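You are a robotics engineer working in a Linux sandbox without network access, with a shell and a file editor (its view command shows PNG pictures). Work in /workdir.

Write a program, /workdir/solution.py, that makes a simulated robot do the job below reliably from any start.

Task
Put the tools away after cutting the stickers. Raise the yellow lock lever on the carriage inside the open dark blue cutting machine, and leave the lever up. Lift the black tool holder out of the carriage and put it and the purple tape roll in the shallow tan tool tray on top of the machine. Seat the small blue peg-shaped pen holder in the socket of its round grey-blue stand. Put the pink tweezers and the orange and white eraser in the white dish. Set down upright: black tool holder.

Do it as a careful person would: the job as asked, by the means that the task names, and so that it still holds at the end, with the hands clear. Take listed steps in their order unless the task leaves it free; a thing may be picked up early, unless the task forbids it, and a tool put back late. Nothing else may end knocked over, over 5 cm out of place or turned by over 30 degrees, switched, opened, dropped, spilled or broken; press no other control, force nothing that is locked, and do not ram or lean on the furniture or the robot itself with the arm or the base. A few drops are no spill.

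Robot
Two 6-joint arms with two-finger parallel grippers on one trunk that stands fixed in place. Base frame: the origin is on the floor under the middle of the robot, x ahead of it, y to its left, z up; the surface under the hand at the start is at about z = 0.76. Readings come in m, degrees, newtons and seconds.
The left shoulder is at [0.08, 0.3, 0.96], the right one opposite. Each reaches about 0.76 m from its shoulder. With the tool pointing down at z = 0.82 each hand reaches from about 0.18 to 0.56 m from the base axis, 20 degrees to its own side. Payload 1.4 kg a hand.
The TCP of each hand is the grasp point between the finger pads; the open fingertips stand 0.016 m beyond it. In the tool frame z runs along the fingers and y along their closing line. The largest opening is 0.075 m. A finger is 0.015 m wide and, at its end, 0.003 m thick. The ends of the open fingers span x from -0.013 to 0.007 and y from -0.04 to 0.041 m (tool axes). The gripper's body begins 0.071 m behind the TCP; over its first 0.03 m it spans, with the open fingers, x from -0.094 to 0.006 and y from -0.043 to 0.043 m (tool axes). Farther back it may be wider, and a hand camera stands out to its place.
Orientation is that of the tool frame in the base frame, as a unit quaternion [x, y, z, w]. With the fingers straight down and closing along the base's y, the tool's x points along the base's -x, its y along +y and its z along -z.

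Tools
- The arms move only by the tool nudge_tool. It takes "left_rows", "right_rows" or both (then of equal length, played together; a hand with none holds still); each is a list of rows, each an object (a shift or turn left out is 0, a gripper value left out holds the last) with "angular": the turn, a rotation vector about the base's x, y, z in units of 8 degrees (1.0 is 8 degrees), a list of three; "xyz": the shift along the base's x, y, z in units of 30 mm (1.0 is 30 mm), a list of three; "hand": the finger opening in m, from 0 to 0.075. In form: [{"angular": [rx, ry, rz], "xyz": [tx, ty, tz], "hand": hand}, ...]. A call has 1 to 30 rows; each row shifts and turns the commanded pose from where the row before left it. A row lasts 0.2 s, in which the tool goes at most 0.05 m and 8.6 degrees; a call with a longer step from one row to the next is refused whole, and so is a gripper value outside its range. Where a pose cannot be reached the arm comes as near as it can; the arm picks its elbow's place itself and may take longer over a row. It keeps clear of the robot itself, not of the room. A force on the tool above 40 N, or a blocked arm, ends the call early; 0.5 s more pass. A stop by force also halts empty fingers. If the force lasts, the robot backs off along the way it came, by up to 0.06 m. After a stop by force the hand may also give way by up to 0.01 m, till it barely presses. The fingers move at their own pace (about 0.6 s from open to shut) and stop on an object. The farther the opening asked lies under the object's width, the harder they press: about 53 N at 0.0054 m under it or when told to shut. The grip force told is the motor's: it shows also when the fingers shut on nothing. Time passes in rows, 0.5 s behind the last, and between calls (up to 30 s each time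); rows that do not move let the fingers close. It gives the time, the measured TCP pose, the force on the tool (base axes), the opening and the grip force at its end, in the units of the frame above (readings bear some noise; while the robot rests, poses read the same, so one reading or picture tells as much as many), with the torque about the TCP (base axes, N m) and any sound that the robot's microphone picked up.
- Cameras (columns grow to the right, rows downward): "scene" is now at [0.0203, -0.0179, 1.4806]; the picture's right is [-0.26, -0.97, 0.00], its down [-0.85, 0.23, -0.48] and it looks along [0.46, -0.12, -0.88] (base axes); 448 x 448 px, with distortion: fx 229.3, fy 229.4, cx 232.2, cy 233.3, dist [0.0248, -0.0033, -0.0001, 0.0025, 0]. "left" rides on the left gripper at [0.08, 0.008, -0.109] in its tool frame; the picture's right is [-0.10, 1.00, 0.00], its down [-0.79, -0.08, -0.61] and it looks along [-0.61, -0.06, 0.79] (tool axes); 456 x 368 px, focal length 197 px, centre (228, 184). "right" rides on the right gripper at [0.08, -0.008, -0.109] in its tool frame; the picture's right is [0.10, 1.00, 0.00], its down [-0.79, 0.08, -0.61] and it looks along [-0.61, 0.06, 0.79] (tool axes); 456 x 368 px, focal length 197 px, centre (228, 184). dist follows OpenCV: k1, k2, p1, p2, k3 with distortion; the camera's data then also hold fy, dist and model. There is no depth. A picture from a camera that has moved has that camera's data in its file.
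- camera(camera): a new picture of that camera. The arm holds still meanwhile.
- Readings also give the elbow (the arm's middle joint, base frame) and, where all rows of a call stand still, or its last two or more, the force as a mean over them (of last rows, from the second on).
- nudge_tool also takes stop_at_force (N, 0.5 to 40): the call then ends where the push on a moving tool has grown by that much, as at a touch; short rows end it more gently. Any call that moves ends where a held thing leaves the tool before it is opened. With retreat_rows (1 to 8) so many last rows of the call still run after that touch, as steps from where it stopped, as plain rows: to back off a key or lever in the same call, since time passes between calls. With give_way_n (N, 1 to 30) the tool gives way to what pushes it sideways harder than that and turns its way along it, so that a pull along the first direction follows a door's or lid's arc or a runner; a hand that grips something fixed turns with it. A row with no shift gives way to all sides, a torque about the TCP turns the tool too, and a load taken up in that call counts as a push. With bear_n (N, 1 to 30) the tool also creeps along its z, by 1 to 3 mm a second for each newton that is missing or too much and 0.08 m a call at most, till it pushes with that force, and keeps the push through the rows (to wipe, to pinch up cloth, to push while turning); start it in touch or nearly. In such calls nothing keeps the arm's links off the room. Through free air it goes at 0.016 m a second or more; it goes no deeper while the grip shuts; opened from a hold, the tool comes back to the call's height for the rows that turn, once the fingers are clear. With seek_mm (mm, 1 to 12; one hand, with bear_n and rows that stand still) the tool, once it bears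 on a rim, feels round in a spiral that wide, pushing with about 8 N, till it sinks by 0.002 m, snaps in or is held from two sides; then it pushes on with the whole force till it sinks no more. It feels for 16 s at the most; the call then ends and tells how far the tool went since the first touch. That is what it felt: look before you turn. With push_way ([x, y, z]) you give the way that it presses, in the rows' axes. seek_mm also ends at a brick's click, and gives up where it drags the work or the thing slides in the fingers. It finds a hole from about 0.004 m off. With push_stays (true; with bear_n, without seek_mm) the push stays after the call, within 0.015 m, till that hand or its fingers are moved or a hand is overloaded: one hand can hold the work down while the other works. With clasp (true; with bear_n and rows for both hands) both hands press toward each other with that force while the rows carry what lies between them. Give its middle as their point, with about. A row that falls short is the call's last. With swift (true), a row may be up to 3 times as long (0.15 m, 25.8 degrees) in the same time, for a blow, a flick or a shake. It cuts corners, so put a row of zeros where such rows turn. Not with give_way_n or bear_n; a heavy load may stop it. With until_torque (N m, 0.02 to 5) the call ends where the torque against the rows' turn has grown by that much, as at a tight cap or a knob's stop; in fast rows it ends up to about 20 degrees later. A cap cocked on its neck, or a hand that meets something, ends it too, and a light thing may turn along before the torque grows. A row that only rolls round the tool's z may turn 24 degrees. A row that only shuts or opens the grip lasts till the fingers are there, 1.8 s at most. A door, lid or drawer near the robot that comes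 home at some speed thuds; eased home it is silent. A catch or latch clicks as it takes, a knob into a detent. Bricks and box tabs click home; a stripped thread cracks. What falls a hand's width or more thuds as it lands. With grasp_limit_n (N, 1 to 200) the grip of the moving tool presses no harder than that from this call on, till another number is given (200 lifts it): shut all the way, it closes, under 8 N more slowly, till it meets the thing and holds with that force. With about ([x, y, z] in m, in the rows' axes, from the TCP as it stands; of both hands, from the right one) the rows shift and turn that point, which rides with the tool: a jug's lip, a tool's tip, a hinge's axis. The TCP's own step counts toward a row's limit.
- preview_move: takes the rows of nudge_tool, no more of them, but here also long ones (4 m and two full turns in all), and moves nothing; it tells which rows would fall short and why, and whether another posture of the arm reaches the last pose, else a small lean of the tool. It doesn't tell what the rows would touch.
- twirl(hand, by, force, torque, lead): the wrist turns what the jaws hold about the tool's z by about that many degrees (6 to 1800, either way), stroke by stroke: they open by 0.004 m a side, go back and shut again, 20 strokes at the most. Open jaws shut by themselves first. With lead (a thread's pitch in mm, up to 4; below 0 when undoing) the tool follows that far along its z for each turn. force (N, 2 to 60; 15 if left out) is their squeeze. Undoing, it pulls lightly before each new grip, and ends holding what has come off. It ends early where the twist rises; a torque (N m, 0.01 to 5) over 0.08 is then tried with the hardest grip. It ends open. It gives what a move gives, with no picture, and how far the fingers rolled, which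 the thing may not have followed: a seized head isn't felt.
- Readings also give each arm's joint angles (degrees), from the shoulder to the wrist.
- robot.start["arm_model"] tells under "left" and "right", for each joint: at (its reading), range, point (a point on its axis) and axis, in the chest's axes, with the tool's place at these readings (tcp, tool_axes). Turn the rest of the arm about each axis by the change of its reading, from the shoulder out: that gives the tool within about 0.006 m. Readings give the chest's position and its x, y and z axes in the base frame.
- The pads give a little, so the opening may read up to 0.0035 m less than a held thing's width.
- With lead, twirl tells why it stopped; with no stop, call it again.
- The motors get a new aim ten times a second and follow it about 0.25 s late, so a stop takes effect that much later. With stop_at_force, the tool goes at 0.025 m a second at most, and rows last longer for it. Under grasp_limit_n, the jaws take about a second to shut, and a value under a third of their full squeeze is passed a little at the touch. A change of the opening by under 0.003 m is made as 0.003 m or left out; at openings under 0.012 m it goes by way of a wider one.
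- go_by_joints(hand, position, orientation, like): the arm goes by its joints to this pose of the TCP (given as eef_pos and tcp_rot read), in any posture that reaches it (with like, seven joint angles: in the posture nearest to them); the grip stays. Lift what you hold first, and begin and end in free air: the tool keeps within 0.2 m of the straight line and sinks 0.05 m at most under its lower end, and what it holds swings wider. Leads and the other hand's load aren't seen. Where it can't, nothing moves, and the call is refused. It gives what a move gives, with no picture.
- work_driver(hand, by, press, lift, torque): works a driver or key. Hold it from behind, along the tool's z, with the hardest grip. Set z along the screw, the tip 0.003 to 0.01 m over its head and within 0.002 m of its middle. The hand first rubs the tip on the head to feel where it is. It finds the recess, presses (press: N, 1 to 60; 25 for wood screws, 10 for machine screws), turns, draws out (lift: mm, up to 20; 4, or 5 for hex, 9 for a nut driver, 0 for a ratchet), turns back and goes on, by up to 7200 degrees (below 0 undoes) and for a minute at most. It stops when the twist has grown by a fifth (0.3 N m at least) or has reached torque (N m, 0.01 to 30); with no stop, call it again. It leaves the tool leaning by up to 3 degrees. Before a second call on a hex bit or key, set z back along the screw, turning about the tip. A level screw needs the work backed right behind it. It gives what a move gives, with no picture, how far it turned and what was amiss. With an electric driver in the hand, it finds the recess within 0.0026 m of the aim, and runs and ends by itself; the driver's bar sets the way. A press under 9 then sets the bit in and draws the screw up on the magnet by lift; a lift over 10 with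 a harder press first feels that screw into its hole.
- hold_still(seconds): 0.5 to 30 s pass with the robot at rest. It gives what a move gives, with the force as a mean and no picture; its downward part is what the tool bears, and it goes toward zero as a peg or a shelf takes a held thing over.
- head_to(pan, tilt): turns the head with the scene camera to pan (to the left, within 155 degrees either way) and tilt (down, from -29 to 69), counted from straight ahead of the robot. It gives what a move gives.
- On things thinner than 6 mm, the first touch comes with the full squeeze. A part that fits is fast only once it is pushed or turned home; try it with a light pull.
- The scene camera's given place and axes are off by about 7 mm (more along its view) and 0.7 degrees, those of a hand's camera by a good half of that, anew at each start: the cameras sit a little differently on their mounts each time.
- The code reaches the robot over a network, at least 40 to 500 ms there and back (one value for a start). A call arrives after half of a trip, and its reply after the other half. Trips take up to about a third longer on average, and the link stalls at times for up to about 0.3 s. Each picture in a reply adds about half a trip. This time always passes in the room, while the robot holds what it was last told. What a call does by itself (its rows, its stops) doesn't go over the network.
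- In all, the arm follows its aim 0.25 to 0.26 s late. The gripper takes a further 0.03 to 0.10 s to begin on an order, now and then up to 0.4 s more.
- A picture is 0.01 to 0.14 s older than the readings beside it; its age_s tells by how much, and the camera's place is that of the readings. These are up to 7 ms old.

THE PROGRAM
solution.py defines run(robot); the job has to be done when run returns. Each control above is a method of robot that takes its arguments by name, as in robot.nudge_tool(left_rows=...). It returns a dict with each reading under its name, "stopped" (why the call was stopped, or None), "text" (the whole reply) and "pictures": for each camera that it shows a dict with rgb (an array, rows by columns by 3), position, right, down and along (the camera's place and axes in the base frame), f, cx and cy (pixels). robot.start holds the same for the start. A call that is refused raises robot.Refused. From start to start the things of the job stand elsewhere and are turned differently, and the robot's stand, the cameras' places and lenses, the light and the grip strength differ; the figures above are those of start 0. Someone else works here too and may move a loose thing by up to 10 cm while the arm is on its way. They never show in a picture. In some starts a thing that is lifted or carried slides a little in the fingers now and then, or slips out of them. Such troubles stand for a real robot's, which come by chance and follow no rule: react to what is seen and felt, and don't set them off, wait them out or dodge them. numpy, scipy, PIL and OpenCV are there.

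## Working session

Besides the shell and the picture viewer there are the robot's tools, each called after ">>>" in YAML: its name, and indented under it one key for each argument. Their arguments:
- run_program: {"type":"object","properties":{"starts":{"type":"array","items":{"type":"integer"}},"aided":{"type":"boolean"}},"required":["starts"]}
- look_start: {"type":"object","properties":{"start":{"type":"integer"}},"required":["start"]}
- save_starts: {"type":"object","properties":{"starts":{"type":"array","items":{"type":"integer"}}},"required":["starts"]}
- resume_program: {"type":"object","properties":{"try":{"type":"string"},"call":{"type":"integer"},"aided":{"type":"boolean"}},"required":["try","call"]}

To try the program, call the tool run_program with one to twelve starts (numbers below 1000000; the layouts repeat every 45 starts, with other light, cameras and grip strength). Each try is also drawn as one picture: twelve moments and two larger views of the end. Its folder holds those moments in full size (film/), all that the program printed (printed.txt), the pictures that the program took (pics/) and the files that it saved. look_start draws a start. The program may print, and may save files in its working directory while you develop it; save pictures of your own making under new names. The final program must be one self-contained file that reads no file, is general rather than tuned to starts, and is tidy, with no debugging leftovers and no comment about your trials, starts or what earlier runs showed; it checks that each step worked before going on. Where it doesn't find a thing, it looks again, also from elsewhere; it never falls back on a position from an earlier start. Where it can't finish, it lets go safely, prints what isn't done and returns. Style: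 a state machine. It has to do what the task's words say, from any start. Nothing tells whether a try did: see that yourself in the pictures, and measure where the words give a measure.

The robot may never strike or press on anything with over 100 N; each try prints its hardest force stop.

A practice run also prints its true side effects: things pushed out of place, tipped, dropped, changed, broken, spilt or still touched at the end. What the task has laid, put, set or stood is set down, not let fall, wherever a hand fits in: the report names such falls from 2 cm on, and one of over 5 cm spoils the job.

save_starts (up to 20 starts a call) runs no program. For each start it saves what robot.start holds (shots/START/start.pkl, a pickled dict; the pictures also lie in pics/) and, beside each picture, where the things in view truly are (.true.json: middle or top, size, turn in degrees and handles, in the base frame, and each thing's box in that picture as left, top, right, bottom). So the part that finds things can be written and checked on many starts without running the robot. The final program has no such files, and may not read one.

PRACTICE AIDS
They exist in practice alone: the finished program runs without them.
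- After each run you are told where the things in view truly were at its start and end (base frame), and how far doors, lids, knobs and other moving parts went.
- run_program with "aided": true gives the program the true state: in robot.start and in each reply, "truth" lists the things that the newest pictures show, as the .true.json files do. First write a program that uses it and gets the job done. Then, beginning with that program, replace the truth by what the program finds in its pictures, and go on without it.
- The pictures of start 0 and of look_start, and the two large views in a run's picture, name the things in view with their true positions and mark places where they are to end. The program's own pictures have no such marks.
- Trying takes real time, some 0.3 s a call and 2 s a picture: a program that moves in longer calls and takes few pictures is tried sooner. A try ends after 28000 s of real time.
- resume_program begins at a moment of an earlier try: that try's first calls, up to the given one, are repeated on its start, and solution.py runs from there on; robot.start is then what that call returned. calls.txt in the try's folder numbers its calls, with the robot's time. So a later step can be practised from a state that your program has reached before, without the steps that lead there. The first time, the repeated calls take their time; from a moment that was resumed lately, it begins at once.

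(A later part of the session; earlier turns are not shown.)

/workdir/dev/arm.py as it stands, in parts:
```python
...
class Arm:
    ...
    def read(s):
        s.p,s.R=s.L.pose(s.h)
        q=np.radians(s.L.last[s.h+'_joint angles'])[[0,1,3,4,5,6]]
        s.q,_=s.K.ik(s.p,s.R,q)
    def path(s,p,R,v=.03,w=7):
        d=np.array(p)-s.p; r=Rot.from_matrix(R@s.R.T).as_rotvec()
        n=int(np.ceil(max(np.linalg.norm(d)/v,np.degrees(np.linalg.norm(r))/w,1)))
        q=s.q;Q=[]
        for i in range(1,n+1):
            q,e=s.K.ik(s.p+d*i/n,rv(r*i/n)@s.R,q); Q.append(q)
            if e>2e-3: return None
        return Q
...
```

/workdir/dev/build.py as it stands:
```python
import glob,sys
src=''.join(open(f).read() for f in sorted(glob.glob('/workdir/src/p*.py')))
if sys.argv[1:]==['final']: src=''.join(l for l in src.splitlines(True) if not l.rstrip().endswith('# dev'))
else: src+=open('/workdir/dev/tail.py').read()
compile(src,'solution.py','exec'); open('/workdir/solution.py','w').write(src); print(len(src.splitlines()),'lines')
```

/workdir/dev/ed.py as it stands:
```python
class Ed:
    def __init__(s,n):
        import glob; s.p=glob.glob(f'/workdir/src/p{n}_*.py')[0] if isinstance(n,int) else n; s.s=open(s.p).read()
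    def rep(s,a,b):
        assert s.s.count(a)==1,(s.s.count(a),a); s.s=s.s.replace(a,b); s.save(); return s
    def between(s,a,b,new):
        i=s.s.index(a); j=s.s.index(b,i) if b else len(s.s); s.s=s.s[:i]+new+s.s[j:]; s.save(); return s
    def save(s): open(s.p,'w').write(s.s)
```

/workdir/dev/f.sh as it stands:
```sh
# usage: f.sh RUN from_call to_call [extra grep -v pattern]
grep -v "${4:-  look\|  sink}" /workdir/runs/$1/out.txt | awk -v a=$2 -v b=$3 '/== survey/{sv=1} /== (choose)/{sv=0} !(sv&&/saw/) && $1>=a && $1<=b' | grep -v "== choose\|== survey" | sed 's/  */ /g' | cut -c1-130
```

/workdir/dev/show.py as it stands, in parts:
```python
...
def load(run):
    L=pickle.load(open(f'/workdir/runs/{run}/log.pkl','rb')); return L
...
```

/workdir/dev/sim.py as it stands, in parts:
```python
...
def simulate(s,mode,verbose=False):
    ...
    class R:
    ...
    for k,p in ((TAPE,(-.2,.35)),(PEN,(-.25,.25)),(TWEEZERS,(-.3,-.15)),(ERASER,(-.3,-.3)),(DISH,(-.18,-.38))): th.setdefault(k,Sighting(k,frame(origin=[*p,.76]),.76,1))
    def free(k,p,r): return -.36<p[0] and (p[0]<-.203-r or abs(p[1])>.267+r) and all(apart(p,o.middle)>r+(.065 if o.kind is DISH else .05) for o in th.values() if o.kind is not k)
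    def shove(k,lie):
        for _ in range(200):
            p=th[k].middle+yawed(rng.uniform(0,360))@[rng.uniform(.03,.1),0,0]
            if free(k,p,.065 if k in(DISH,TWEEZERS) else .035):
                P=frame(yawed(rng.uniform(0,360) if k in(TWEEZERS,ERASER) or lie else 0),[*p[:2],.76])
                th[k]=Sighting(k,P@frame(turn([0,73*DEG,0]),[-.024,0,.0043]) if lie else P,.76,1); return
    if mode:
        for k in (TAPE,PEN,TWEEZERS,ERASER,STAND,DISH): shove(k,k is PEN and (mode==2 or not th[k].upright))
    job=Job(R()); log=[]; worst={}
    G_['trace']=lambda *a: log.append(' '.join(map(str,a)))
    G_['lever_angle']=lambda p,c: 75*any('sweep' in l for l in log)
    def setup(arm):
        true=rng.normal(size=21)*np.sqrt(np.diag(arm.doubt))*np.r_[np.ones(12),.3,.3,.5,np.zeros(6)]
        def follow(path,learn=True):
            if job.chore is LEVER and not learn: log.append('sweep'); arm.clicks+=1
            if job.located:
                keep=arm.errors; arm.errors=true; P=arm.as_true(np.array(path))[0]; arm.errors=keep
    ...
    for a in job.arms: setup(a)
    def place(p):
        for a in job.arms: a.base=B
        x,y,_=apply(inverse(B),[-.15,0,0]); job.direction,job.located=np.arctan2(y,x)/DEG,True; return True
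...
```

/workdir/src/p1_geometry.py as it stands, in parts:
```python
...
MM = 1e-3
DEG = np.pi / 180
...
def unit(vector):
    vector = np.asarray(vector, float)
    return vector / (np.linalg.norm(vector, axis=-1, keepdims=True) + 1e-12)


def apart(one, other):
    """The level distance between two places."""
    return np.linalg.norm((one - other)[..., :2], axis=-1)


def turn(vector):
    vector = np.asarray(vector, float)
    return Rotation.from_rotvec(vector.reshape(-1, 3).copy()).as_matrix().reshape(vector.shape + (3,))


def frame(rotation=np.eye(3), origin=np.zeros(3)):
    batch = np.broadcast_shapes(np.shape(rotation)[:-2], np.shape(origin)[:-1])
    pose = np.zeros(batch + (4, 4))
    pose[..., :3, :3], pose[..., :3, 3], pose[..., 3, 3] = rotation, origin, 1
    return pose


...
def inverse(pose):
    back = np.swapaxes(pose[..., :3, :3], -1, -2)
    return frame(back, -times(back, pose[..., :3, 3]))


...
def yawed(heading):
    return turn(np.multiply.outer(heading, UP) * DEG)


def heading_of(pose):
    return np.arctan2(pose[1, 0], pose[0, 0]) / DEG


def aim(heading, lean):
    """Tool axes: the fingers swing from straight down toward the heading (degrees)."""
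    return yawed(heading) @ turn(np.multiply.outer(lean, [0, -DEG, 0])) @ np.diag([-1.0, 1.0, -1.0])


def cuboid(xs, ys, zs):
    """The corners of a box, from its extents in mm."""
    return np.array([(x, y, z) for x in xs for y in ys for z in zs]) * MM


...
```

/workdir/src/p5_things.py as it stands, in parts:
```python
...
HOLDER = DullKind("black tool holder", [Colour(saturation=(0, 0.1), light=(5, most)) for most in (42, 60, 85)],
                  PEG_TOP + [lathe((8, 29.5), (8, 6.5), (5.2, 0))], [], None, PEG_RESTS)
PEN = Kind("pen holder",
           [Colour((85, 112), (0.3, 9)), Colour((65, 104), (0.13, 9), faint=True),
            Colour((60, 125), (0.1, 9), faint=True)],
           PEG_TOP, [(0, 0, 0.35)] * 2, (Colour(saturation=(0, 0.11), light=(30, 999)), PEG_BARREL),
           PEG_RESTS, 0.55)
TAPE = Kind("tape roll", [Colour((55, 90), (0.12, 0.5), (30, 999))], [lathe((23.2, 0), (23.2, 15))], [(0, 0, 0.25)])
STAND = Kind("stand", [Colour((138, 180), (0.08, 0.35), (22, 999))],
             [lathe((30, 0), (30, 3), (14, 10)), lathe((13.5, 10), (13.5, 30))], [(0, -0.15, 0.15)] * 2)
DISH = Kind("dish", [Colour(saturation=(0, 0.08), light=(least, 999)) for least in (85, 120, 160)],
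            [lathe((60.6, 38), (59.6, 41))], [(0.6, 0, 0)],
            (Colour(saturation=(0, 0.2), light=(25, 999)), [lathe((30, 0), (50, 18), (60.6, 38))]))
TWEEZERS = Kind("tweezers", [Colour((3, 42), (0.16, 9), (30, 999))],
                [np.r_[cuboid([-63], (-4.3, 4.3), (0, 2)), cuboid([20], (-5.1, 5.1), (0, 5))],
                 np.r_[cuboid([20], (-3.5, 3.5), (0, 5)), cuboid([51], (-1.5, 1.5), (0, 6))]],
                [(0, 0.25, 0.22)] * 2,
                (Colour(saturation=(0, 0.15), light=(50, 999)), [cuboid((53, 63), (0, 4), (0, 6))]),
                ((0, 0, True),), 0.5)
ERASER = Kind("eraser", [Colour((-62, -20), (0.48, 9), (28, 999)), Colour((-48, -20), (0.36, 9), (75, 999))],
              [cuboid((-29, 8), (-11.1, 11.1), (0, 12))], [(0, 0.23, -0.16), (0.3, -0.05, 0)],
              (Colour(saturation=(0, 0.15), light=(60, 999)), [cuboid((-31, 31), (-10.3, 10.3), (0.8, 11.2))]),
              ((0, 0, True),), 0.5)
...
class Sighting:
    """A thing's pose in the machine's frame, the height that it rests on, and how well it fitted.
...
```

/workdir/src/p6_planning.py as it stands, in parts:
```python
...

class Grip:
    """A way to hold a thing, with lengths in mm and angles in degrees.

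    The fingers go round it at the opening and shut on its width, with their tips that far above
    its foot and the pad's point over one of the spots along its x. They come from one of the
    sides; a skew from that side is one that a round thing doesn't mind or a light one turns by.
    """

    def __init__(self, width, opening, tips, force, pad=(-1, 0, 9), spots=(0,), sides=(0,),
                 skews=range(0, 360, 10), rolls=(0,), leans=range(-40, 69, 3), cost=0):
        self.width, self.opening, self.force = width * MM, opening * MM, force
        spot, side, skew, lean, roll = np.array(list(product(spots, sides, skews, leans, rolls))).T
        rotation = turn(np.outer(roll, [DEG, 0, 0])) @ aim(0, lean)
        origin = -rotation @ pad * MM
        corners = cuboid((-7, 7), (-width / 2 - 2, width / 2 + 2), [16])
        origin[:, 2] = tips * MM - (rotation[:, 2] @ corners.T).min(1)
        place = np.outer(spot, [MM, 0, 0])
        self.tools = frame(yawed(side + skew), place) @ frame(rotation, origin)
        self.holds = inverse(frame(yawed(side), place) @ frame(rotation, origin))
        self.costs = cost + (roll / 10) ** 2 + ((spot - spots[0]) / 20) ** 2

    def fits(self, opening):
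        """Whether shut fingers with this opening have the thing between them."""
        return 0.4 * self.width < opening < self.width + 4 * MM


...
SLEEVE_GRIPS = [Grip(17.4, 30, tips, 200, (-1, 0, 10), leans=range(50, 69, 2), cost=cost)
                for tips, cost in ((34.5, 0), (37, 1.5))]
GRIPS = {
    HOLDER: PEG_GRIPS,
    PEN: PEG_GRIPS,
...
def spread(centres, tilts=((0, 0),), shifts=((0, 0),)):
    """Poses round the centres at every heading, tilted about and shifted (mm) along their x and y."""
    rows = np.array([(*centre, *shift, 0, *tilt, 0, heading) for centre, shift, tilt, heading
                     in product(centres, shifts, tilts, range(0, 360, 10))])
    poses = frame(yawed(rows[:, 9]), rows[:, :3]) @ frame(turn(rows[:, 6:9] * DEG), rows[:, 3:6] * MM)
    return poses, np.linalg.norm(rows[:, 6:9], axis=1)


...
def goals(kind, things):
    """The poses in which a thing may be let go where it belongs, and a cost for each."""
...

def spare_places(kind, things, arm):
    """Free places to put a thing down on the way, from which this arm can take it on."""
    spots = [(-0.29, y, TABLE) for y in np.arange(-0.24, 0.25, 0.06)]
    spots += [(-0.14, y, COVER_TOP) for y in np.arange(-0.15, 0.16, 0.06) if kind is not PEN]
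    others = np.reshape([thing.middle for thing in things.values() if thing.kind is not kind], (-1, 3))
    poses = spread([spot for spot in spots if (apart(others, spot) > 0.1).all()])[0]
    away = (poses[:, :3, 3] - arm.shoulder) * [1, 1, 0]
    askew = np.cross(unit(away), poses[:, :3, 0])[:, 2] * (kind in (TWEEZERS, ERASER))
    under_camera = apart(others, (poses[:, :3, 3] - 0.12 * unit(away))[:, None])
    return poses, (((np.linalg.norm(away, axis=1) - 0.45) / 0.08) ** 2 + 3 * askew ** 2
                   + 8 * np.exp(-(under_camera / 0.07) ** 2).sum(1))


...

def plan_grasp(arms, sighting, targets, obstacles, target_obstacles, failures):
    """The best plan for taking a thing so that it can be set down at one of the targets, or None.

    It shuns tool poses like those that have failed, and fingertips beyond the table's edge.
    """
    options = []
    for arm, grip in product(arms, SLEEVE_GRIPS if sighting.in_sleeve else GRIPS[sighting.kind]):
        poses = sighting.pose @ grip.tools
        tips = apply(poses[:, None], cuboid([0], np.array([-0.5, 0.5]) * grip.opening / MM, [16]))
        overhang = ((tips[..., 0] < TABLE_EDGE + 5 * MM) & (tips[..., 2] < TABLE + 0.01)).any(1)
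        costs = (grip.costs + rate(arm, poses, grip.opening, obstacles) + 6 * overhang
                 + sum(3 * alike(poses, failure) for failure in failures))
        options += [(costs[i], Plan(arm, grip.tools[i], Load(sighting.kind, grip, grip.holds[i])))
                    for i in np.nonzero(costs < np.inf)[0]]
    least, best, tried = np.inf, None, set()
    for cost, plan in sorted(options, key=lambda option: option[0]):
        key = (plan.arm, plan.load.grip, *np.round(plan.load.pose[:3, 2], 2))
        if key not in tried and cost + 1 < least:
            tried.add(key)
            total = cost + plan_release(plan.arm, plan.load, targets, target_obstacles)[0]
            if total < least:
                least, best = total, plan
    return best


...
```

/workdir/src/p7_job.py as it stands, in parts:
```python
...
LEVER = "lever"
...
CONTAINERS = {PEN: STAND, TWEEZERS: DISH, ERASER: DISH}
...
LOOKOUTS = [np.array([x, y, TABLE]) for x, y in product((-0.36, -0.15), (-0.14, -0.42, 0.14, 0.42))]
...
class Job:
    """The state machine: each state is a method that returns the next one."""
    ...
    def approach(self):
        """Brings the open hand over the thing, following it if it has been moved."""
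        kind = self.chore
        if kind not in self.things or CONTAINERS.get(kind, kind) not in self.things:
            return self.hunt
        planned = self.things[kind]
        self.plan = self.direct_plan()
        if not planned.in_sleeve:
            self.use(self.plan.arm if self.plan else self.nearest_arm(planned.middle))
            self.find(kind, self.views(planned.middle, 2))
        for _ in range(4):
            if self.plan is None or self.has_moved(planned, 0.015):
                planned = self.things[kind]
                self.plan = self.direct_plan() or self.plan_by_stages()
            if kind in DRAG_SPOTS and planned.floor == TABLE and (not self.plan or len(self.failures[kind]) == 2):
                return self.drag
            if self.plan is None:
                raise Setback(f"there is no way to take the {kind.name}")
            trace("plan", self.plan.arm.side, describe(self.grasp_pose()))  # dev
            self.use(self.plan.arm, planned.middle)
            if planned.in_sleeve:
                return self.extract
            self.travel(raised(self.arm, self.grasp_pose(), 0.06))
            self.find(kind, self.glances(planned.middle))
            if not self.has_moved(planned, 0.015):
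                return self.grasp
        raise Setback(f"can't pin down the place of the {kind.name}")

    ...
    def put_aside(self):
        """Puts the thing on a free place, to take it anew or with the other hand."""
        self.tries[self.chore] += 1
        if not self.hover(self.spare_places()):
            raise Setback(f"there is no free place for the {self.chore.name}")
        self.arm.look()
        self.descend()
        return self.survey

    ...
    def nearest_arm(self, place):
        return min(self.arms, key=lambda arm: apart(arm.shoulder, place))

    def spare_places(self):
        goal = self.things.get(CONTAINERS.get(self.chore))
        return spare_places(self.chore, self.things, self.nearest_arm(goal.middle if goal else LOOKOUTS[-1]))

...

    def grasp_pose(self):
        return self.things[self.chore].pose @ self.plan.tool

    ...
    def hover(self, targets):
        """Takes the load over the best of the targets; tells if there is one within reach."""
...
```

>>> run_program:
  starts: [34,43,38,39]
  aided: true

```text
start 34: the program ran to its end; ended at 547 s after 264 calls; force stops 0; side effects: none; picture: runs/027_start34/film.png
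truly, at the start (base frame, m): washi tape middle [0.397, 0.551, 0.767], turned 11.0 degrees; plotter tool tray top [0.603, 0.25, 0.886], turned -90.0 degrees; contour holder middle [0.529, 0.16, 0.829], turned -90.0 degrees; pen holder middle [0.308, 0.48, 0.785], turned 101.0 degrees; holder stand top [0.29, 0.25, 0.764], turned -90.0 degrees; sorting dish middle [0.307, -0.137, 0.781], turned -165.0 degrees; eraser middle [0.232, -0.255, 0.766], turned -31.0 degrees; notebook cover middle [0.562, -0.308, 0.772], turned to -0.0 degrees (shut 0.0, open 180.0); flowered notebook middle [0.562, -0.308, 0.765], turned -104.0 degrees; small parcel middle [0.52, -0.57, 0.78], turned -85.0 degrees; data lead connector middle [0.507, 0.714, 0.764], turned 117.0 degrees; home key middle [0.571, -0.032, 0.91], slid to -0.0 (shut 0.0, open 0.002); data lead middle [0.585, 0.619, 0.763]; holder stand middle [0.29, 0.25, 0.775], turned -90.0 degrees; data lead connector middle [0.585, 0.708, 0.764], turned 134.0 degrees; plotter control panel middle [0.603, 0.024, 0.911], turned to 12.0 degrees (shut 12.0, open 62.0)
truly, at the end (base frame, m): washi tape middle [0.603, 0.281, 0.893], turned -48.0 degrees; plotter tool tray top [0.603, 0.25, 0.886], turned -90.0 degrees; contour holder middle [0.602, 0.179, 0.911], turned -139.0 degrees; pen holder middle [0.292, 0.25, 0.789], turned 70.0 degrees; holder stand top [0.291, 0.251, 0.764], turned -88.0 degrees; craft tweezers middle [0.3, -0.11, 0.793], turned 140.0 degrees; sorting dish middle [0.307, -0.137, 0.781], turned -165.0 degrees; eraser middle [0.303, -0.142, 0.776], turned -42.0 degrees; small parcel middle [0.52, -0.57, 0.78], turned -85.0 degrees
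truly, parts that move: notebook cover turns from 0 (shut) to 180 (open) degrees: -0 at the start, -0 to -0 on the way, -0 at the end; home key slides from 0 (shut) to 2 (open) mm: -0 at the start, -0 to -0 on the way, -0 at the end; plotter control panel turns from 12 (shut) to 62 (open) degrees: 12 at the start, 12 to 12 on the way, 12 at the end; plotter carriage slides from -52 (shut) to 252 (open) mm: 90 at the start, 90 to 92.1 on the way, 92.1 at the end; plotter front cover turns from 0 (shut) to 120 (open) degrees: 119.6 at the start, 119.6 to 119.6 on the way, 119.6 at the end; power key slides from 0 (shut) to 2 (open) mm: -0 at the start, -0 to -0 on the way, -0 at the end; holder lock lever turns from 0 (shut) to 75 (open) degrees: 0 at the start, 0 to 75 on the way, 75 at the end; feed key slides from 0 (shut) to 2 (open) mm: -0 at the start, -0 to -0 on the way, -0 at the end

start 43: the program ran to its end; ended at 411 s after 195 calls; force stops 0; side effects: none; picture: runs/027_start43/film.png
truly, at the start (base frame, m): washi tape middle [0.45, 0.359, 0.767], turned 122.0 degrees; plotter tool tray top [0.653, 0.1, 0.886], turned -90.0 degrees; holder lock lever middle [0.578, -0.004, 0.84], turned to 0.0 degrees (shut 0.0, open 75.0); contour holder middle [0.579, 0.01, 0.829], turned -90.0 degrees; pen holder middle [0.263, 0.225, 0.785], turned -81.0 degrees; holder stand top [0.34, 0.1, 0.764], turned -90.0 degrees; sorting dish middle [0.385, -0.464, 0.781], turned 127.0 degrees; eraser middle [0.322, -0.258, 0.766], turned -116.0 degrees; holder stand middle [0.34, 0.1, 0.775], turned -90.0 degrees; start key middle [0.621, -0.14, 0.91], slid to -0.0 (shut 0.0, open 0.002); notebook cover middle [0.612, -0.458, 0.772],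 turned to -0.0 degrees (shut 0.0, open 180.0); flowered notebook middle [0.612, -0.458, 0.765], turned -104.0 degrees; feed key middle [0.621, -0.098, 0.91], slid to -0.0 (shut 0.0, open 0.002); plotter control panel middle [0.653, -0.126, 0.911], turned to 12.0 degrees (shut 12.0, open 62.0); data lead middle [0.635, 0.469, 0.763]; plotter front cover middle [0.446, 0.0, 0.783], turned to 119.6 degrees (shut 0.0, open 120.0)
truly, at the end (base frame, m): washi tape middle [0.653, 0.072, 0.893], turned 113.0 degrees; plotter tool tray top [0.653, 0.1, 0.886], turned -90.0 degrees; holder lock lever middle [0.588, -0.02, 0.84], turned to 75.0 degrees (shut 0.0, open 75.0); contour holder middle [0.651, 0.17, 0.911], turned -128.0 degrees; pen holder middle [0.342, 0.101, 0.789], turned -42.0 degrees; holder stand top [0.342, 0.1, 0.764], turned -89.0 degrees; craft tweezers middle [0.355, -0.464, 0.794], turned -143.0 degrees; sorting dish middle [0.385, -0.464, 0.781], turned 128.0 degrees; eraser middle [0.391, -0.476, 0.778], turned -139.0 degrees; tweezer leg middle [0.362, -0.46, 0.796], turned to -0.0 degrees (shut 0.0, open 3.0); data lead connector middle [0.557, 0.564, 0.764], turned 117.0 degrees
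truly, parts that move: holder lock lever turns from 0 (shut) to 75 (open) degrees: 0 at the start, 0 to 75 on the way, 75 at the end; start key slides from 0 (shut) to 2 (open) mm: -0 at the start, -0 to -0 on the way, -0 at the end; notebook cover turns from 0 (shut) to 180 (open) degrees: -0 at the start, -0 to -0 on the way, -0 at the end; feed key slides from 0 (shut) to 2 (open) mm: -0 at the start, -0 to -0 on the way, -0 at the end; plotter control panel turns from 12 (shut) to 62 (open) degrees: 12 at the start, 12 to 12 on the way, 12 at the end; plotter front cover turns from 0 (shut) to 120 (open) degrees: 119.6 at the start, 119.6 to 119.6 on the way, 119.6 at the end; tweezer leg turns from 0 (shut) to 3 (open) degrees: -0 at the start, -0 to 0.3 on the way, -0 at the end; plotter carriage slides from -52 (shut) to 252 (open) mm: 90 at the start, 90 to 92 on the way, 92 at the end

start 38: the program ran to its end; ended at 520 s after 233 calls; force stops 0; side effects: none; picture: runs/027_start38/film.png
truly, at the start (base frame, m): washi tape middle [0.308, 0.314, 0.767], turned 18.0 degrees; plotter tool tray top [0.703, 0.1, 0.886], turned -90.0 degrees; holder lock lever middle [0.628, -0.004, 0.84], turned to 0.0 degrees (shut 0.0, open 75.0); contour holder middle [0.629, 0.01, 0.829], turned -90.0 degrees; pen holder middle [0.361, 0.175, 0.785], turned -107.0 degrees; holder stand top [0.39, 0.1, 0.764], turned -90.0 degrees; craft tweezers middle [0.306, -0.187, 0.761], turned -15.0 degrees; sorting dish middle [0.485, -0.379, 0.781], turned -67.0 degrees; eraser middle [0.343, -0.46, 0.766], turned 140.0 degrees; tweezer leg middle [0.299, -0.185, 0.765], turned to -0.0 degrees (shut 0.0, open 3.0); holder stand middle [0.39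, 0.1, 0.775], turned -90.0 degrees; notebook cover middle [0.662, -0.458, 0.772], turned to -0.0 degrees (shut 0.0, open 180.0); plotter front cover middle [0.496, 0.0, 0.783], turned to 119.6 degrees (shut 0.0, open 120.0); flowered notebook middle [0.662, -0.458, 0.765], turned -104.0 degrees; data lead middle [0.685, 0.469, 0.763]; plotter control panel middle [0.703, -0.126, 0.911], turned to 12.0 degrees (shut 12.0, open 62.0)
truly, at the end (base frame, m): washi tape middle [0.703, 0.067, 0.893], turned 57.0 degrees; plotter tool tray top [0.703, 0.1, 0.886], turned -90.0 degrees; contour holder middle [0.699, 0.17, 0.911], turned -96.0 degrees; pen holder middle [0.289, 0.149, 0.774], turned -59.0 degrees; holder stand top [0.39, 0.1, 0.764], turned -90.0 degrees; craft tweezers middle [0.491, -0.344, 0.794], turned 50.0 degrees; sorting dish middle [0.485, -0.379, 0.781], turned -67.0 degrees; eraser middle [0.49, -0.387, 0.776], turned -152.0 degrees; tweezer leg middle [0.486, -0.351, 0.795], turned to -0.0 degrees (shut 0.0, open 3.0)
truly, parts that move: holder lock lever turns from 0 (shut) to 75 (open) degrees: 0 at the start, 0 to 75 on the way, 75 at the end; tweezer leg turns from 0 (shut) to 3 (open) degrees: -0 at the start, -0 to 0.2 on the way, -0 at the end; notebook cover turns from 0 (shut) to 180 (open) degrees: -0 at the start, -0 to -0 on the way, -0 at the end; plotter front cover turns from 0 (shut) to 120 (open) degrees: 119.6 at the start, 119.6 to 119.6 on the way, 119.6 at the end; plotter control panel turns from 12 (shut) to 62 (open) degrees: 12 at the start, 12 to 12 on the way, 12 at the end; plotter carriage slides from -52 (shut) to 252 (open) mm: 90 at the start, 90 to 90.5 on the way, 90.1 at the end; power key slides from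 0 (shut) to 2 (open) mm: -0 at the start, -0 to -0 on the way, -0 at the end; home key slides from 0 (shut) to 2 (open) mm: -0 at the start, -0 to -0 on the way, -0 at the end
Setback: there is no way to take the pen holder
Setback: there is no way to take the pen holder
Setback: there is no way to take the pen holder
Setback: there is no way to take the pen holder
Setback: there is no way to take the pen holder
Setback: there is no way to take the pen holder
Setback: there is no way to take the pen holder
Setback: there is no way to take the pen holder
Not done: putting the pen holder in its stand.

start 39: the program ran to its end; ended at 439 s after 213 calls; force stops 0; side effects: none; picture: runs/027_start39/film.png
truly, at the start (base frame, m): washi tape middle [0.28, 0.226, 0.767], turned -71.0 degrees; plotter tool tray top [0.653, 0.1, 0.886], turned -90.0 degrees; holder lock lever middle [0.578, -0.004, 0.84], turned to 0.0 degrees (shut 0.0, open 75.0); contour holder middle [0.579, 0.01, 0.829], turned -90.0 degrees; pen holder middle [0.383, 0.258, 0.785], turned 28.0 degrees; holder stand top [0.34, 0.1, 0.764], turned -90.0 degrees; craft tweezers middle [0.282, -0.118, 0.761], turned -74.0 degrees; sorting dish middle [0.392, -0.304, 0.781], turned 141.0 degrees; eraser middle [0.25, -0.395, 0.766], turned 160.0 degrees; holder stand middle [0.34, 0.1, 0.775], turned -90.0 degrees; tweezer leg middle [0.28, -0.111, 0.765], turned to -0.0 degrees (shut 0.0, open 3.0); start key middle [0.621, -0.14, 0.91], slid to -0.0 (shut 0.0, open 0.002); notebook cover middle [0.612, -0.458, 0.772], turned to -0.0 degrees (shut 0.0, open 180.0); flowered notebook middle [0.612, -0.458, 0.765], turned -104.0 degrees; feed key middle [0.621, -0.098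, 0.91], slid to -0.0 (shut 0.0, open 0.002); plotter control panel middle [0.653, -0.126, 0.911], turned to 12.0 degrees (shut 12.0, open 62.0)
truly, at the end (base frame, m): washi tape middle [0.653, 0.072, 0.893], turned -13.0 degrees; plotter tool tray top [0.653, 0.1, 0.886], turned -90.0 degrees; holder lock lever middle [0.588, -0.018, 0.84], turned to 74.9 degrees (shut 0.0, open 75.0); contour holder middle [0.652, 0.17, 0.911], turned -128.0 degrees; pen holder middle [0.341, 0.098, 0.789], turned 57.0 degrees; holder stand top [0.341, 0.099, 0.764], turned -89.0 degrees; craft tweezers middle [0.383, -0.28, 0.793], turned 83.0 degrees; sorting dish middle [0.391, -0.304, 0.781], turned 143.0 degrees; eraser middle [0.403, -0.303, 0.778], turned -105.0 degrees; tweezer leg middle [0.383, -0.288, 0.795], turned to -0.0 degrees (shut 0.0, open 3.0)
truly, parts that move: holder lock lever turns from 0 (shut) to 75 (open) degrees: 0 at the start, 0 to 75 on the way, 74.9 at the end; tweezer leg turns from 0 (shut) to 3 (open) degrees: -0 at the start, -0 to 3.2 on the way, -0 at the end; start key slides from 0 (shut) to 2 (open) mm: -0 at the start, -0 to -0 on the way, -0 at the end; notebook cover turns from 0 (shut) to 180 (open) degrees: -0 at the start, -0 to -0 on the way, -0 at the end; feed key slides from 0 (shut) to 2 (open) mm: -0 at the start, -0 to -0 on the way, -0 at the end; plotter control panel turns from 12 (shut) to 62 (open) degrees: 12 at the start, 12 to 12 on the way, 12 at the end; plotter front cover turns from 0 (shut) to 120 (open) degrees: 119.6 at the start, 119.6 to 119.6 on the way, 119.6 at the end; power key slides from 0 (shut) to 2 (open) mm: -0 at the start, -0 to -0 on the way, -0 at the end
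Setback: the fingers did not get the tweezers
```

```bash
cd /workdir && python - <<'EOF'
import pickle
L=pickle.load(open('runs/027_start38/log.pkl','rb')); last=None
for i,(n,kw,o) in enumerate(L):
    t=[t for t in o.get('truth',[]) if t['name']=='pen holder' and 'centre' in t]
    if t and (t[0]['centre'],t[0]['tilt'])!=last: last=t[0]['centre'],t[0]['tilt']; print(i,n,last,t[0]['yaw'])
EOF
bash dev/f.sh 027_start38 60 130 | grep -v "closing\|closed\|load err\|doubtful\|holder fit" | cut -c1-100 | head -40; n=$(grep "did not get" runs/027_start39/out.txt | head -1 | awk '{print $1}'); bash dev/f.sh 027_start39 $((n-12)) $((n+22)) "  look\|travel" | cut -c1-100
```

```text
0 start ([0.361, 0.175, 0.785], 0) -107.0
111 nudge_tool ([0.284, 0.147, 0.773], 81) -77.0
112 camera ([0.286, 0.147, 0.774], 89) -70.0
113 nudge_tool ([0.289, 0.149, 0.774], 104) -59.0
 66 114 == check black tool holder
 67 117 travelled -15/34 [-113.5 219.2 1031. ] [-0. 0.6 0. -2.2 -0.3 -3.2]
 73 127 == approach tape roll
 74 137 travelled -30/22 [-373.9 343.9 930. ] [ 0. -1. -0.1 0.5 -0.4 2.8]
 75 137 saw tape roll 0.94* [-320 314 767] hd 0 err [ 0.9 -0.2]
 75 137 plan left -60/47
 76 140 travelled -60/47 [-323.7 320.1 836.8] [-0. 0.4 -0.1 -0.7 -0.2 -1.5]
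 77 140 saw tape roll 1.00* [-321 314 767] hd 0 err [-0.2 0.5]
 77 140 == grasp tape roll
 80 144 saw tape roll 0.98* [-321 314 767] hd 0 err [-0.3 -0. ]
 87 157 == carry tape roll
 89 166 travelled -20/55 [ 55.5 76.3 950.6] [-0. 0.1 0. -0.2 -0.8 -1.3]
 90 166 == set_down tape roll
101 183 == check tape roll
102 187 travelled -15/34 [-111.5 119.5 1016.7] [-0.2 -0.3 0. 0.2 -0. 2. ]
107 197 == approach pen holder
109 208 travelled -30/22 [-319.9 204.1 930. ] [-0.4 -0.3 0.2 0.4 -0.3 0.8]
110 208 saw pen holder 0.88* [-267 175 785] hd -0 err [0.6 0. ]
110 208 plan left -20/23
111 211 travelled -20/23 [-271.6 176.5 873. ] [-0.2 0. -0.3 1.7 1. 0.7]
112 211 saw pen holder 0.80 [-343 147 772] hd 24 LYING err [-0.2 0.1]
112 211 plan left 21/-20/r-10
113 215 travelled 21/-20/r-10 [-322.9 157.6 846.6] [-0. -0.1 -0.2 0.4 -1.1 -0.1]
114 215 saw pen holder 0.81* [-340 149 775] hd -159 LYING err [ 0. -0.1]
114 215 SETBACK there is no way to take the pen holder
114 215 == recover pen holder
118 225 == approach pen holder
120 237 travelled -0/22 [-400.5 150.4 930. ] [-0.3 -0.6 -0.1 0.5 -1.4 1.2]
121 237 saw pen holder 0.77 [-336 150 775] hd -160 LYING err [4.4 1.3]
121 237 SETBACK there is no way to take the pen holder
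121 237 == recover pen holder
125 250 == approach pen holder
127 262 travelled -0/22 [-399.3 149.9 930. ] [-0.4 -0.3 0.1 0.6 -2.5 1.1]
128 262 saw pen holder 0.78* [-340 149 775] hd -160 LYING err [-0.2 0.2]
128 262 SETBACK there is no way to take the pen holder
128 262 == recover pen holder
133 268 saw tweezers 0.86* [-296 -118 763] hd -74 err [ 1. -0.2]
133 268 plan right 106/26
135 273 saw tweezers 0.78* [-298 -113 763] hd -74 err [-0.9 5.2]
135 273 == grasp tweezers
138 277 not seen tweezers None
141 282 sink [ 0. 0.1 0.1 -0.4 0.7 1.2]
142 283 sink [ 0.3 0.1 -0.3 0.5 -0. 4. ]
143 284 closing [ 0.3 0. -0.3 0.6 0.4 -0.6]
144 285 closed 0.0 [ 0.3 -0.1 -0.3 1.3 0.4 -0.3]
145 287 SETBACK the fingers did not get the tweezers
145 287 == recover tweezers
150 299 == approach tweezers
154 317 saw tweezers 0.87* [-293 -38 762] hd 106 err [-1.1 11.8]
154 317 plan right -74/-19
156 326 saw tweezers 0.84* [-292 -48 763] hd -76 err [-0.1 2.1]
156 326 plan right -76/-19
158 332 saw tweezers 0.92* [-292 -50 763] hd -76 err [0.1 0.3]
158 332 == grasp tweezers
161 336 saw tweezers 0.91* [-292 -49 763] hd -76 err [0.3 0.6]
165 342 sink [-0.1 0.1 0. -0.1 0.8 2. ]
166 343 sink [ 0.2 0.2 -0.2 0.4 0.1 5.2]
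167 344 closing [ 0.2 0.3 -0.3 0.7 -0.1 0.5]
```

```bash
cd /workdir && python - <<'EOF'
import glob
n=0
for f in sorted(glob.glob('runs/01[78]_*/out.txt')+glob.glob('runs/02[01457]_*/out.txt')):
    T=open(f).read().split('\n')
    for i,l in enumerate(T):
        if '== grasp' in l or '== seat' in l:
            n+=1; seg=[]
            for m in T[i+1:]:
                if ' == ' in m: break
                seg.append(m)
            if not any(' saw ' in m for m in seg): print(f[5:-8],l.split('== ')[1],'MISSED' if any('SETBACK' in m for m in seg) else '',end='; ')
print(n)
import sys; sys.path.insert(0,'dev')
from ed import Ed
e=Ed(6)
e.between('''class Grip:''','''    def fits(''','''class Grip:
    """A way to hold a thing, with lengths in mm and angles in degrees.

    The fingers go round it at the opening and shut on its width, with their tips that far above
    its foot and the pad's point over one of the spots along its x. They come from one of the
    sides; a skew from that side is one that a round thing doesn't mind or a light one turns by.
    In a loose grip the thing may swivel, and it is the pad's point that is so far above its foot.
    """

    def __init__(self, width, opening, tips, force, pad=(-1, 0, 9), spots=(0,), sides=(0,),
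                 skews=range(0, 360, 10), rolls=(0,), leans=range(-40, 69, 3), cost=0, loose=False):
        self.width, self.opening, self.force, self.loose = width * MM, opening * MM, force, loose
        spot, side, skew, lean, roll = np.array(list(product(spots, sides, skews, leans, rolls))).T
        rotation = turn(np.outer(roll, [DEG, 0, 0])) @ aim(0, lean)
        origin = -rotation @ pad * MM
        lowest = cuboid(*np.c_[list(pad)]) if loose else cuboid((-7, 7), (-width / 2 - 2, width / 2 + 2), [16])
        origin[:, 2] = tips * MM - (rotation[:, 2] @ lowest.T).min(1)
        place = np.outer(spot, [MM, 0, 0])
        self.tools = frame(yawed(side + skew), place) @ frame(rotation, origin)
        self.holds = inverse(frame(yawed(side), place) @ frame(rotation, origin))
        self.costs = cost + (roll / 10) ** 2 + ((spot - spots[0]) / 20) ** 2

''')
e.rep('cuboid(*np.c_[list(pad)])','np.array([pad]) * MM')
e.rep('''GRIPS = {
''','''COLLAR_GRIPS = [Grip(27, opening, 31, 20, (-1, 0, 10), leans=range(-175, 180, 5), cost=cost, loose=True)
                for opening, cost in ((46, 0), (37, 2))]
GRIPS = {
''')
e.rep('''def spare_places(kind, things, arm):
    """Free places to put a thing down on the way, from which this arm can take it on."""''','''def spare_places(kind, things, arm, lying):
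    """Free places to put a thing down on the way, from which this arm can take it on.

    A peg that has to lie is laid with its head toward the arm.
    """''')
e.rep('''    poses = spread([spot for spot in spots if (apart(others, spot) > 0.1).all()])[0]
    away = (poses[:, :3, 3] - arm.shoulder) * [1, 1, 0]
    askew = np.cross(unit(away), poses[:, :3, 0])[:, 2] * (kind in (TWEEZERS, ERASER))
''','''    poses = spread([spot for spot in spots if (apart(others, spot) > 0.1).all()])[0]
    away = (poses[:, :3, 3] - arm.shoulder) * [1, 1, 0]
    askew = np.cross(unit(away), poses[:, :3, 0])[:, 2] * (kind in (TWEEZERS, ERASER))
    if lying:
        askew = 2 * apart(unit(away), -poses[:, :3, 0])
        poses = poses @ frame(turn([0, 76 * DEG, 0]), [-0.025, 0, 0.006])
''')
e.rep('''def plan_grasp(arms, sighting, targets,''','''def plan_grasp(arms, sighting, grips, targets,''')
e.rep('''product(arms, SLEEVE_GRIPS if sighting.in_sleeve else GRIPS[sighting.kind])''','''product(arms, SLEEVE_GRIPS if sighting.in_sleeve else grips)''')
e=Ed(7)
e.between('''    def spare_places(self):''','''    def grasp_pose''','''    def spare_places(self, lying):
        goal = self.things.get(CONTAINERS.get(self.chore))
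        return spare_places(self.chore, self.things, self.nearest_arm(goal.middle if goal else LOOKOUTS[-1]), lying)

    def direct_plan(self):
        kind = self.chore
        return plan_grasp(self.arms, self.things[kind], GRIPS[kind], goals(kind, self.things),
                          self.obstacles(), self.obstacles(True), self.failures[kind])

    def plan_by_stages(self):
        """A plan for putting the thing on a spare place first; a toppled peg may have to go there lying."""
        thing, obstacles = self.things[self.chore], self.obstacles()
        for grips in [GRIPS[self.chore]] + [COLLAR_GRIPS] * (not thing.upright):
            plan = plan_grasp(self.arms, thing, grips, self.spare_places(grips[0].loose),
                              obstacles, obstacles, self.failures[self.chore])
            if plan:
                return plan
        return None

''')
e.rep('''self.hover(self.spare_places()):''','''self.hover(self.spare_places(self.arm.load.grip.loose)):''')
e.rep('''        for _ in range(4):
            if container and container not in self.things or not''','''        for _ in range(4):
            aimless = self.arm.load.grip.loose or container and container not in self.things
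            if aimless or not''')
e=Ed('/workdir/dev/sim.py')
e.rep("    if mode:\n","    if mode==3: shove(PEN,True); job_skip=1\n    elif mode:\n")
e.rep("    job=Job(R()); ","    job=Job(R()); job.done|={LEVER,HOLDER,TAPE,TWEEZERS,ERASER} if mode==3 else set(); ")
e.rep("    if mode==3: shove(PEN,True); job_skip=1\n","    if mode==3:\n        shove(PEN,True); th[PEN]=Sighting(PEN,frame(yawed(heading_of(th[PEN].pose)),[*th[PEN].middle[:2],.76])@frame(turn([0,105*DEG,0]),[-.024,0,.0215]),.76,1) if s%3 else th[PEN]\n")
e.rep("    def place(p):","    if mode==3: job.things.update({k:th[k] for k in (PEN,STAND,DISH,TWEEZERS,ERASER)}); job.things.pop(HOLDER)\n    def place(p):")
EOF
python dev/build.py; export OMP_NUM_THREADS=1; V=1 timeout 560 python dev/sim.py 3 $(seq 0 89) > /tmp/s3.txt 2>&1; grep -c "OK.*aside 0" /tmp/s3.txt; grep -v "OK.*aside 0 " /tmp/s3.txt | sed 's/stretch 0//; s/pen  //g' | cut -c1-150
```

```text
020_start2 seat pen holder ; 020_start26 grasp eraser ; 021_start12 grasp black tool holder ; 021_start2 seat pen holder ; 021_start26 grasp eraser ; 024_start12 grasp black tool holder ; 025_start37 grasp tape roll ; 027_start39 grasp tweezers MISSED; 260
2047 lines
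62
1 OK 2s l -64/5/r10 59/33 z772 l 58/-17/r-10 -19/59 z789   aside 1 
5 OK 2s l -24/-28 29/77 z785 l -20/26 -19/26 z789   aside 1 
7 OK 3s r 149/-1/r-19 130/28 z772 l -50/45 89/-31 z789   aside 1 
8 OK 3s l 42/-31 29/74 z785 l -10/26 -19/26 z789   aside 1 stretch 1
14 OK 2s l -77/-28 29/77 z785 l -20/26 -19/26 z789   aside 1 
16 OK 2s l -161/-0/r-10 50/28 z772 l 48/-14/r-10 -10/61 z789   aside 1 
17 OK 3s l -64/-20 59/9 z772 l 58/-17/r-10 -69/59 z789   aside 1 
19 OK 3s l 45/-20/r-10 109/9 z772 l -70/42 80/-34 z789   aside 1 
23 OK 3s r 137/-1/r-19 100/28 z772 r 100/-29 29/46 z789   aside 1 
26 OK 2s r 130/30 29/58 z772 l 28/-14/r-10 -40/62 z789   aside 1 
28 OK 3s r 25/5/r10 119/33 z772 l -60/45 80/-31 z789   aside 1 
29 OK 3s l -76/-34 -19/71 z785 r 30/26 59/26 z789   aside 1 
37 OK 4s r -46/-1/r19 119/28 z772 l -60/45 70/-31 z789   aside 1 
40 OK 3s l -135/-34 19/71 z785 l -30/23 -19/23 z789  {'survey pen holder': -7} aside 1 
44 FAIL 6s  {'there is no way to take the pen holder': 8}  aside 0 
47 OK 4s r 101/-20/r-10 89/9 z772 r -90/36 -120/-40 z789   aside 1 
51 OK 2s l 43/5/r-19 -19/77 z785 l -20/23 -19/23 z789   aside 1 
53 FAIL 6s  {'there is no way to take the pen holder': 8}  aside 0 
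56 OK 3s l -39/-20 59/9 z772 l 55/-17/r-19 -69/59 z789   aside 1 
58 OK 2s l 74/-12/r-19 59/19 z772 l 58/-17/r-10 -19/59 z789   aside 1 
61 OK 3s r -11/-0/r10 119/28 z772 l -60/45 70/-31 z789   aside 1 
64 OK 2s l -31/-28 29/77 z785 l -20/26 -19/26 z789   aside 1 
65 OK 2s l 130/-38/r19 -120/-6 z772 l 60/42 89/-34 z789   aside 1 
70 OK 3s l 35/-10/r-10 59/19 z772 l 55/-23/r-19 40/53 z789   aside 1 
71 OK 3s r 126/15 80/43 z772 l -100/36 170/-40 z789   aside 1 
74 OK 4s l -60/-20 70/9 z772 l 65/-17/r-19 9/59 z789   aside 1 
86 FAIL 8s  {'there is no way to take the pen holder': 8}  aside 0 
88 OK 3s l -11/-20/r-10 59/9 z772 l 58/-17/r-10 -80/59 z789   aside 1 
```

```bash
cd /workdir && ls && wc -l src/*.py solution.py && ls runs | tail -5 && cat dev/faults.json && ls dev/replay.txt 2>/dev/null; cat dev/build.py; cat dev/sum.sh
```

```text
dev
pics
runs
shots
solution.py
src
src_bak1
src_bak2
src_bak3
src_bak4
src_bak5
src_bak6
start0
view
    98 src/p1_geometry.py
   245 src/p2_pictures.py
    98 src/p3_models.py
   288 src/p4_arm.py
   266 src/p5_things.py
   351 src/p6_planning.py
   618 src/p7_job.py
  2047 solution.py
  4011 total
026_start34
027_start34
027_start38
027_start39
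027_start43
{"none":{}}
import glob,sys
src=''.join(open(f).read() for f in sorted(glob.glob('/workdir/src/p*.py')))
if sys.argv[1:]==['final']: src=''.join(l for l in src.splitlines(True) if not l.rstrip().endswith('# dev'))
else: src+=open('/workdir/dev/tail.py').read()
compile(src,'solution.py','exec'); open('/workdir/solution.py','w').write(src); print(len(src.splitlines()),'lines')
# usage: sum.sh RUNPREFIX
for d in /workdir/runs/$1_start*; do echo "--- ${d##*/}: $(grep -h "SETBACK\|INJECT\|SLIDE\|resync\|heard\|Error\|cpu\|== put_aside\|== hunt" $d/out.txt | sed 's/  */ /g; s/SLIDE? tool xyz, tilt/SL/; s/^ //' | cut -d' ' -f1,3- | cut -c1-90 | tr '\n' ';' | cut -c1-${2:-700})"; done
```

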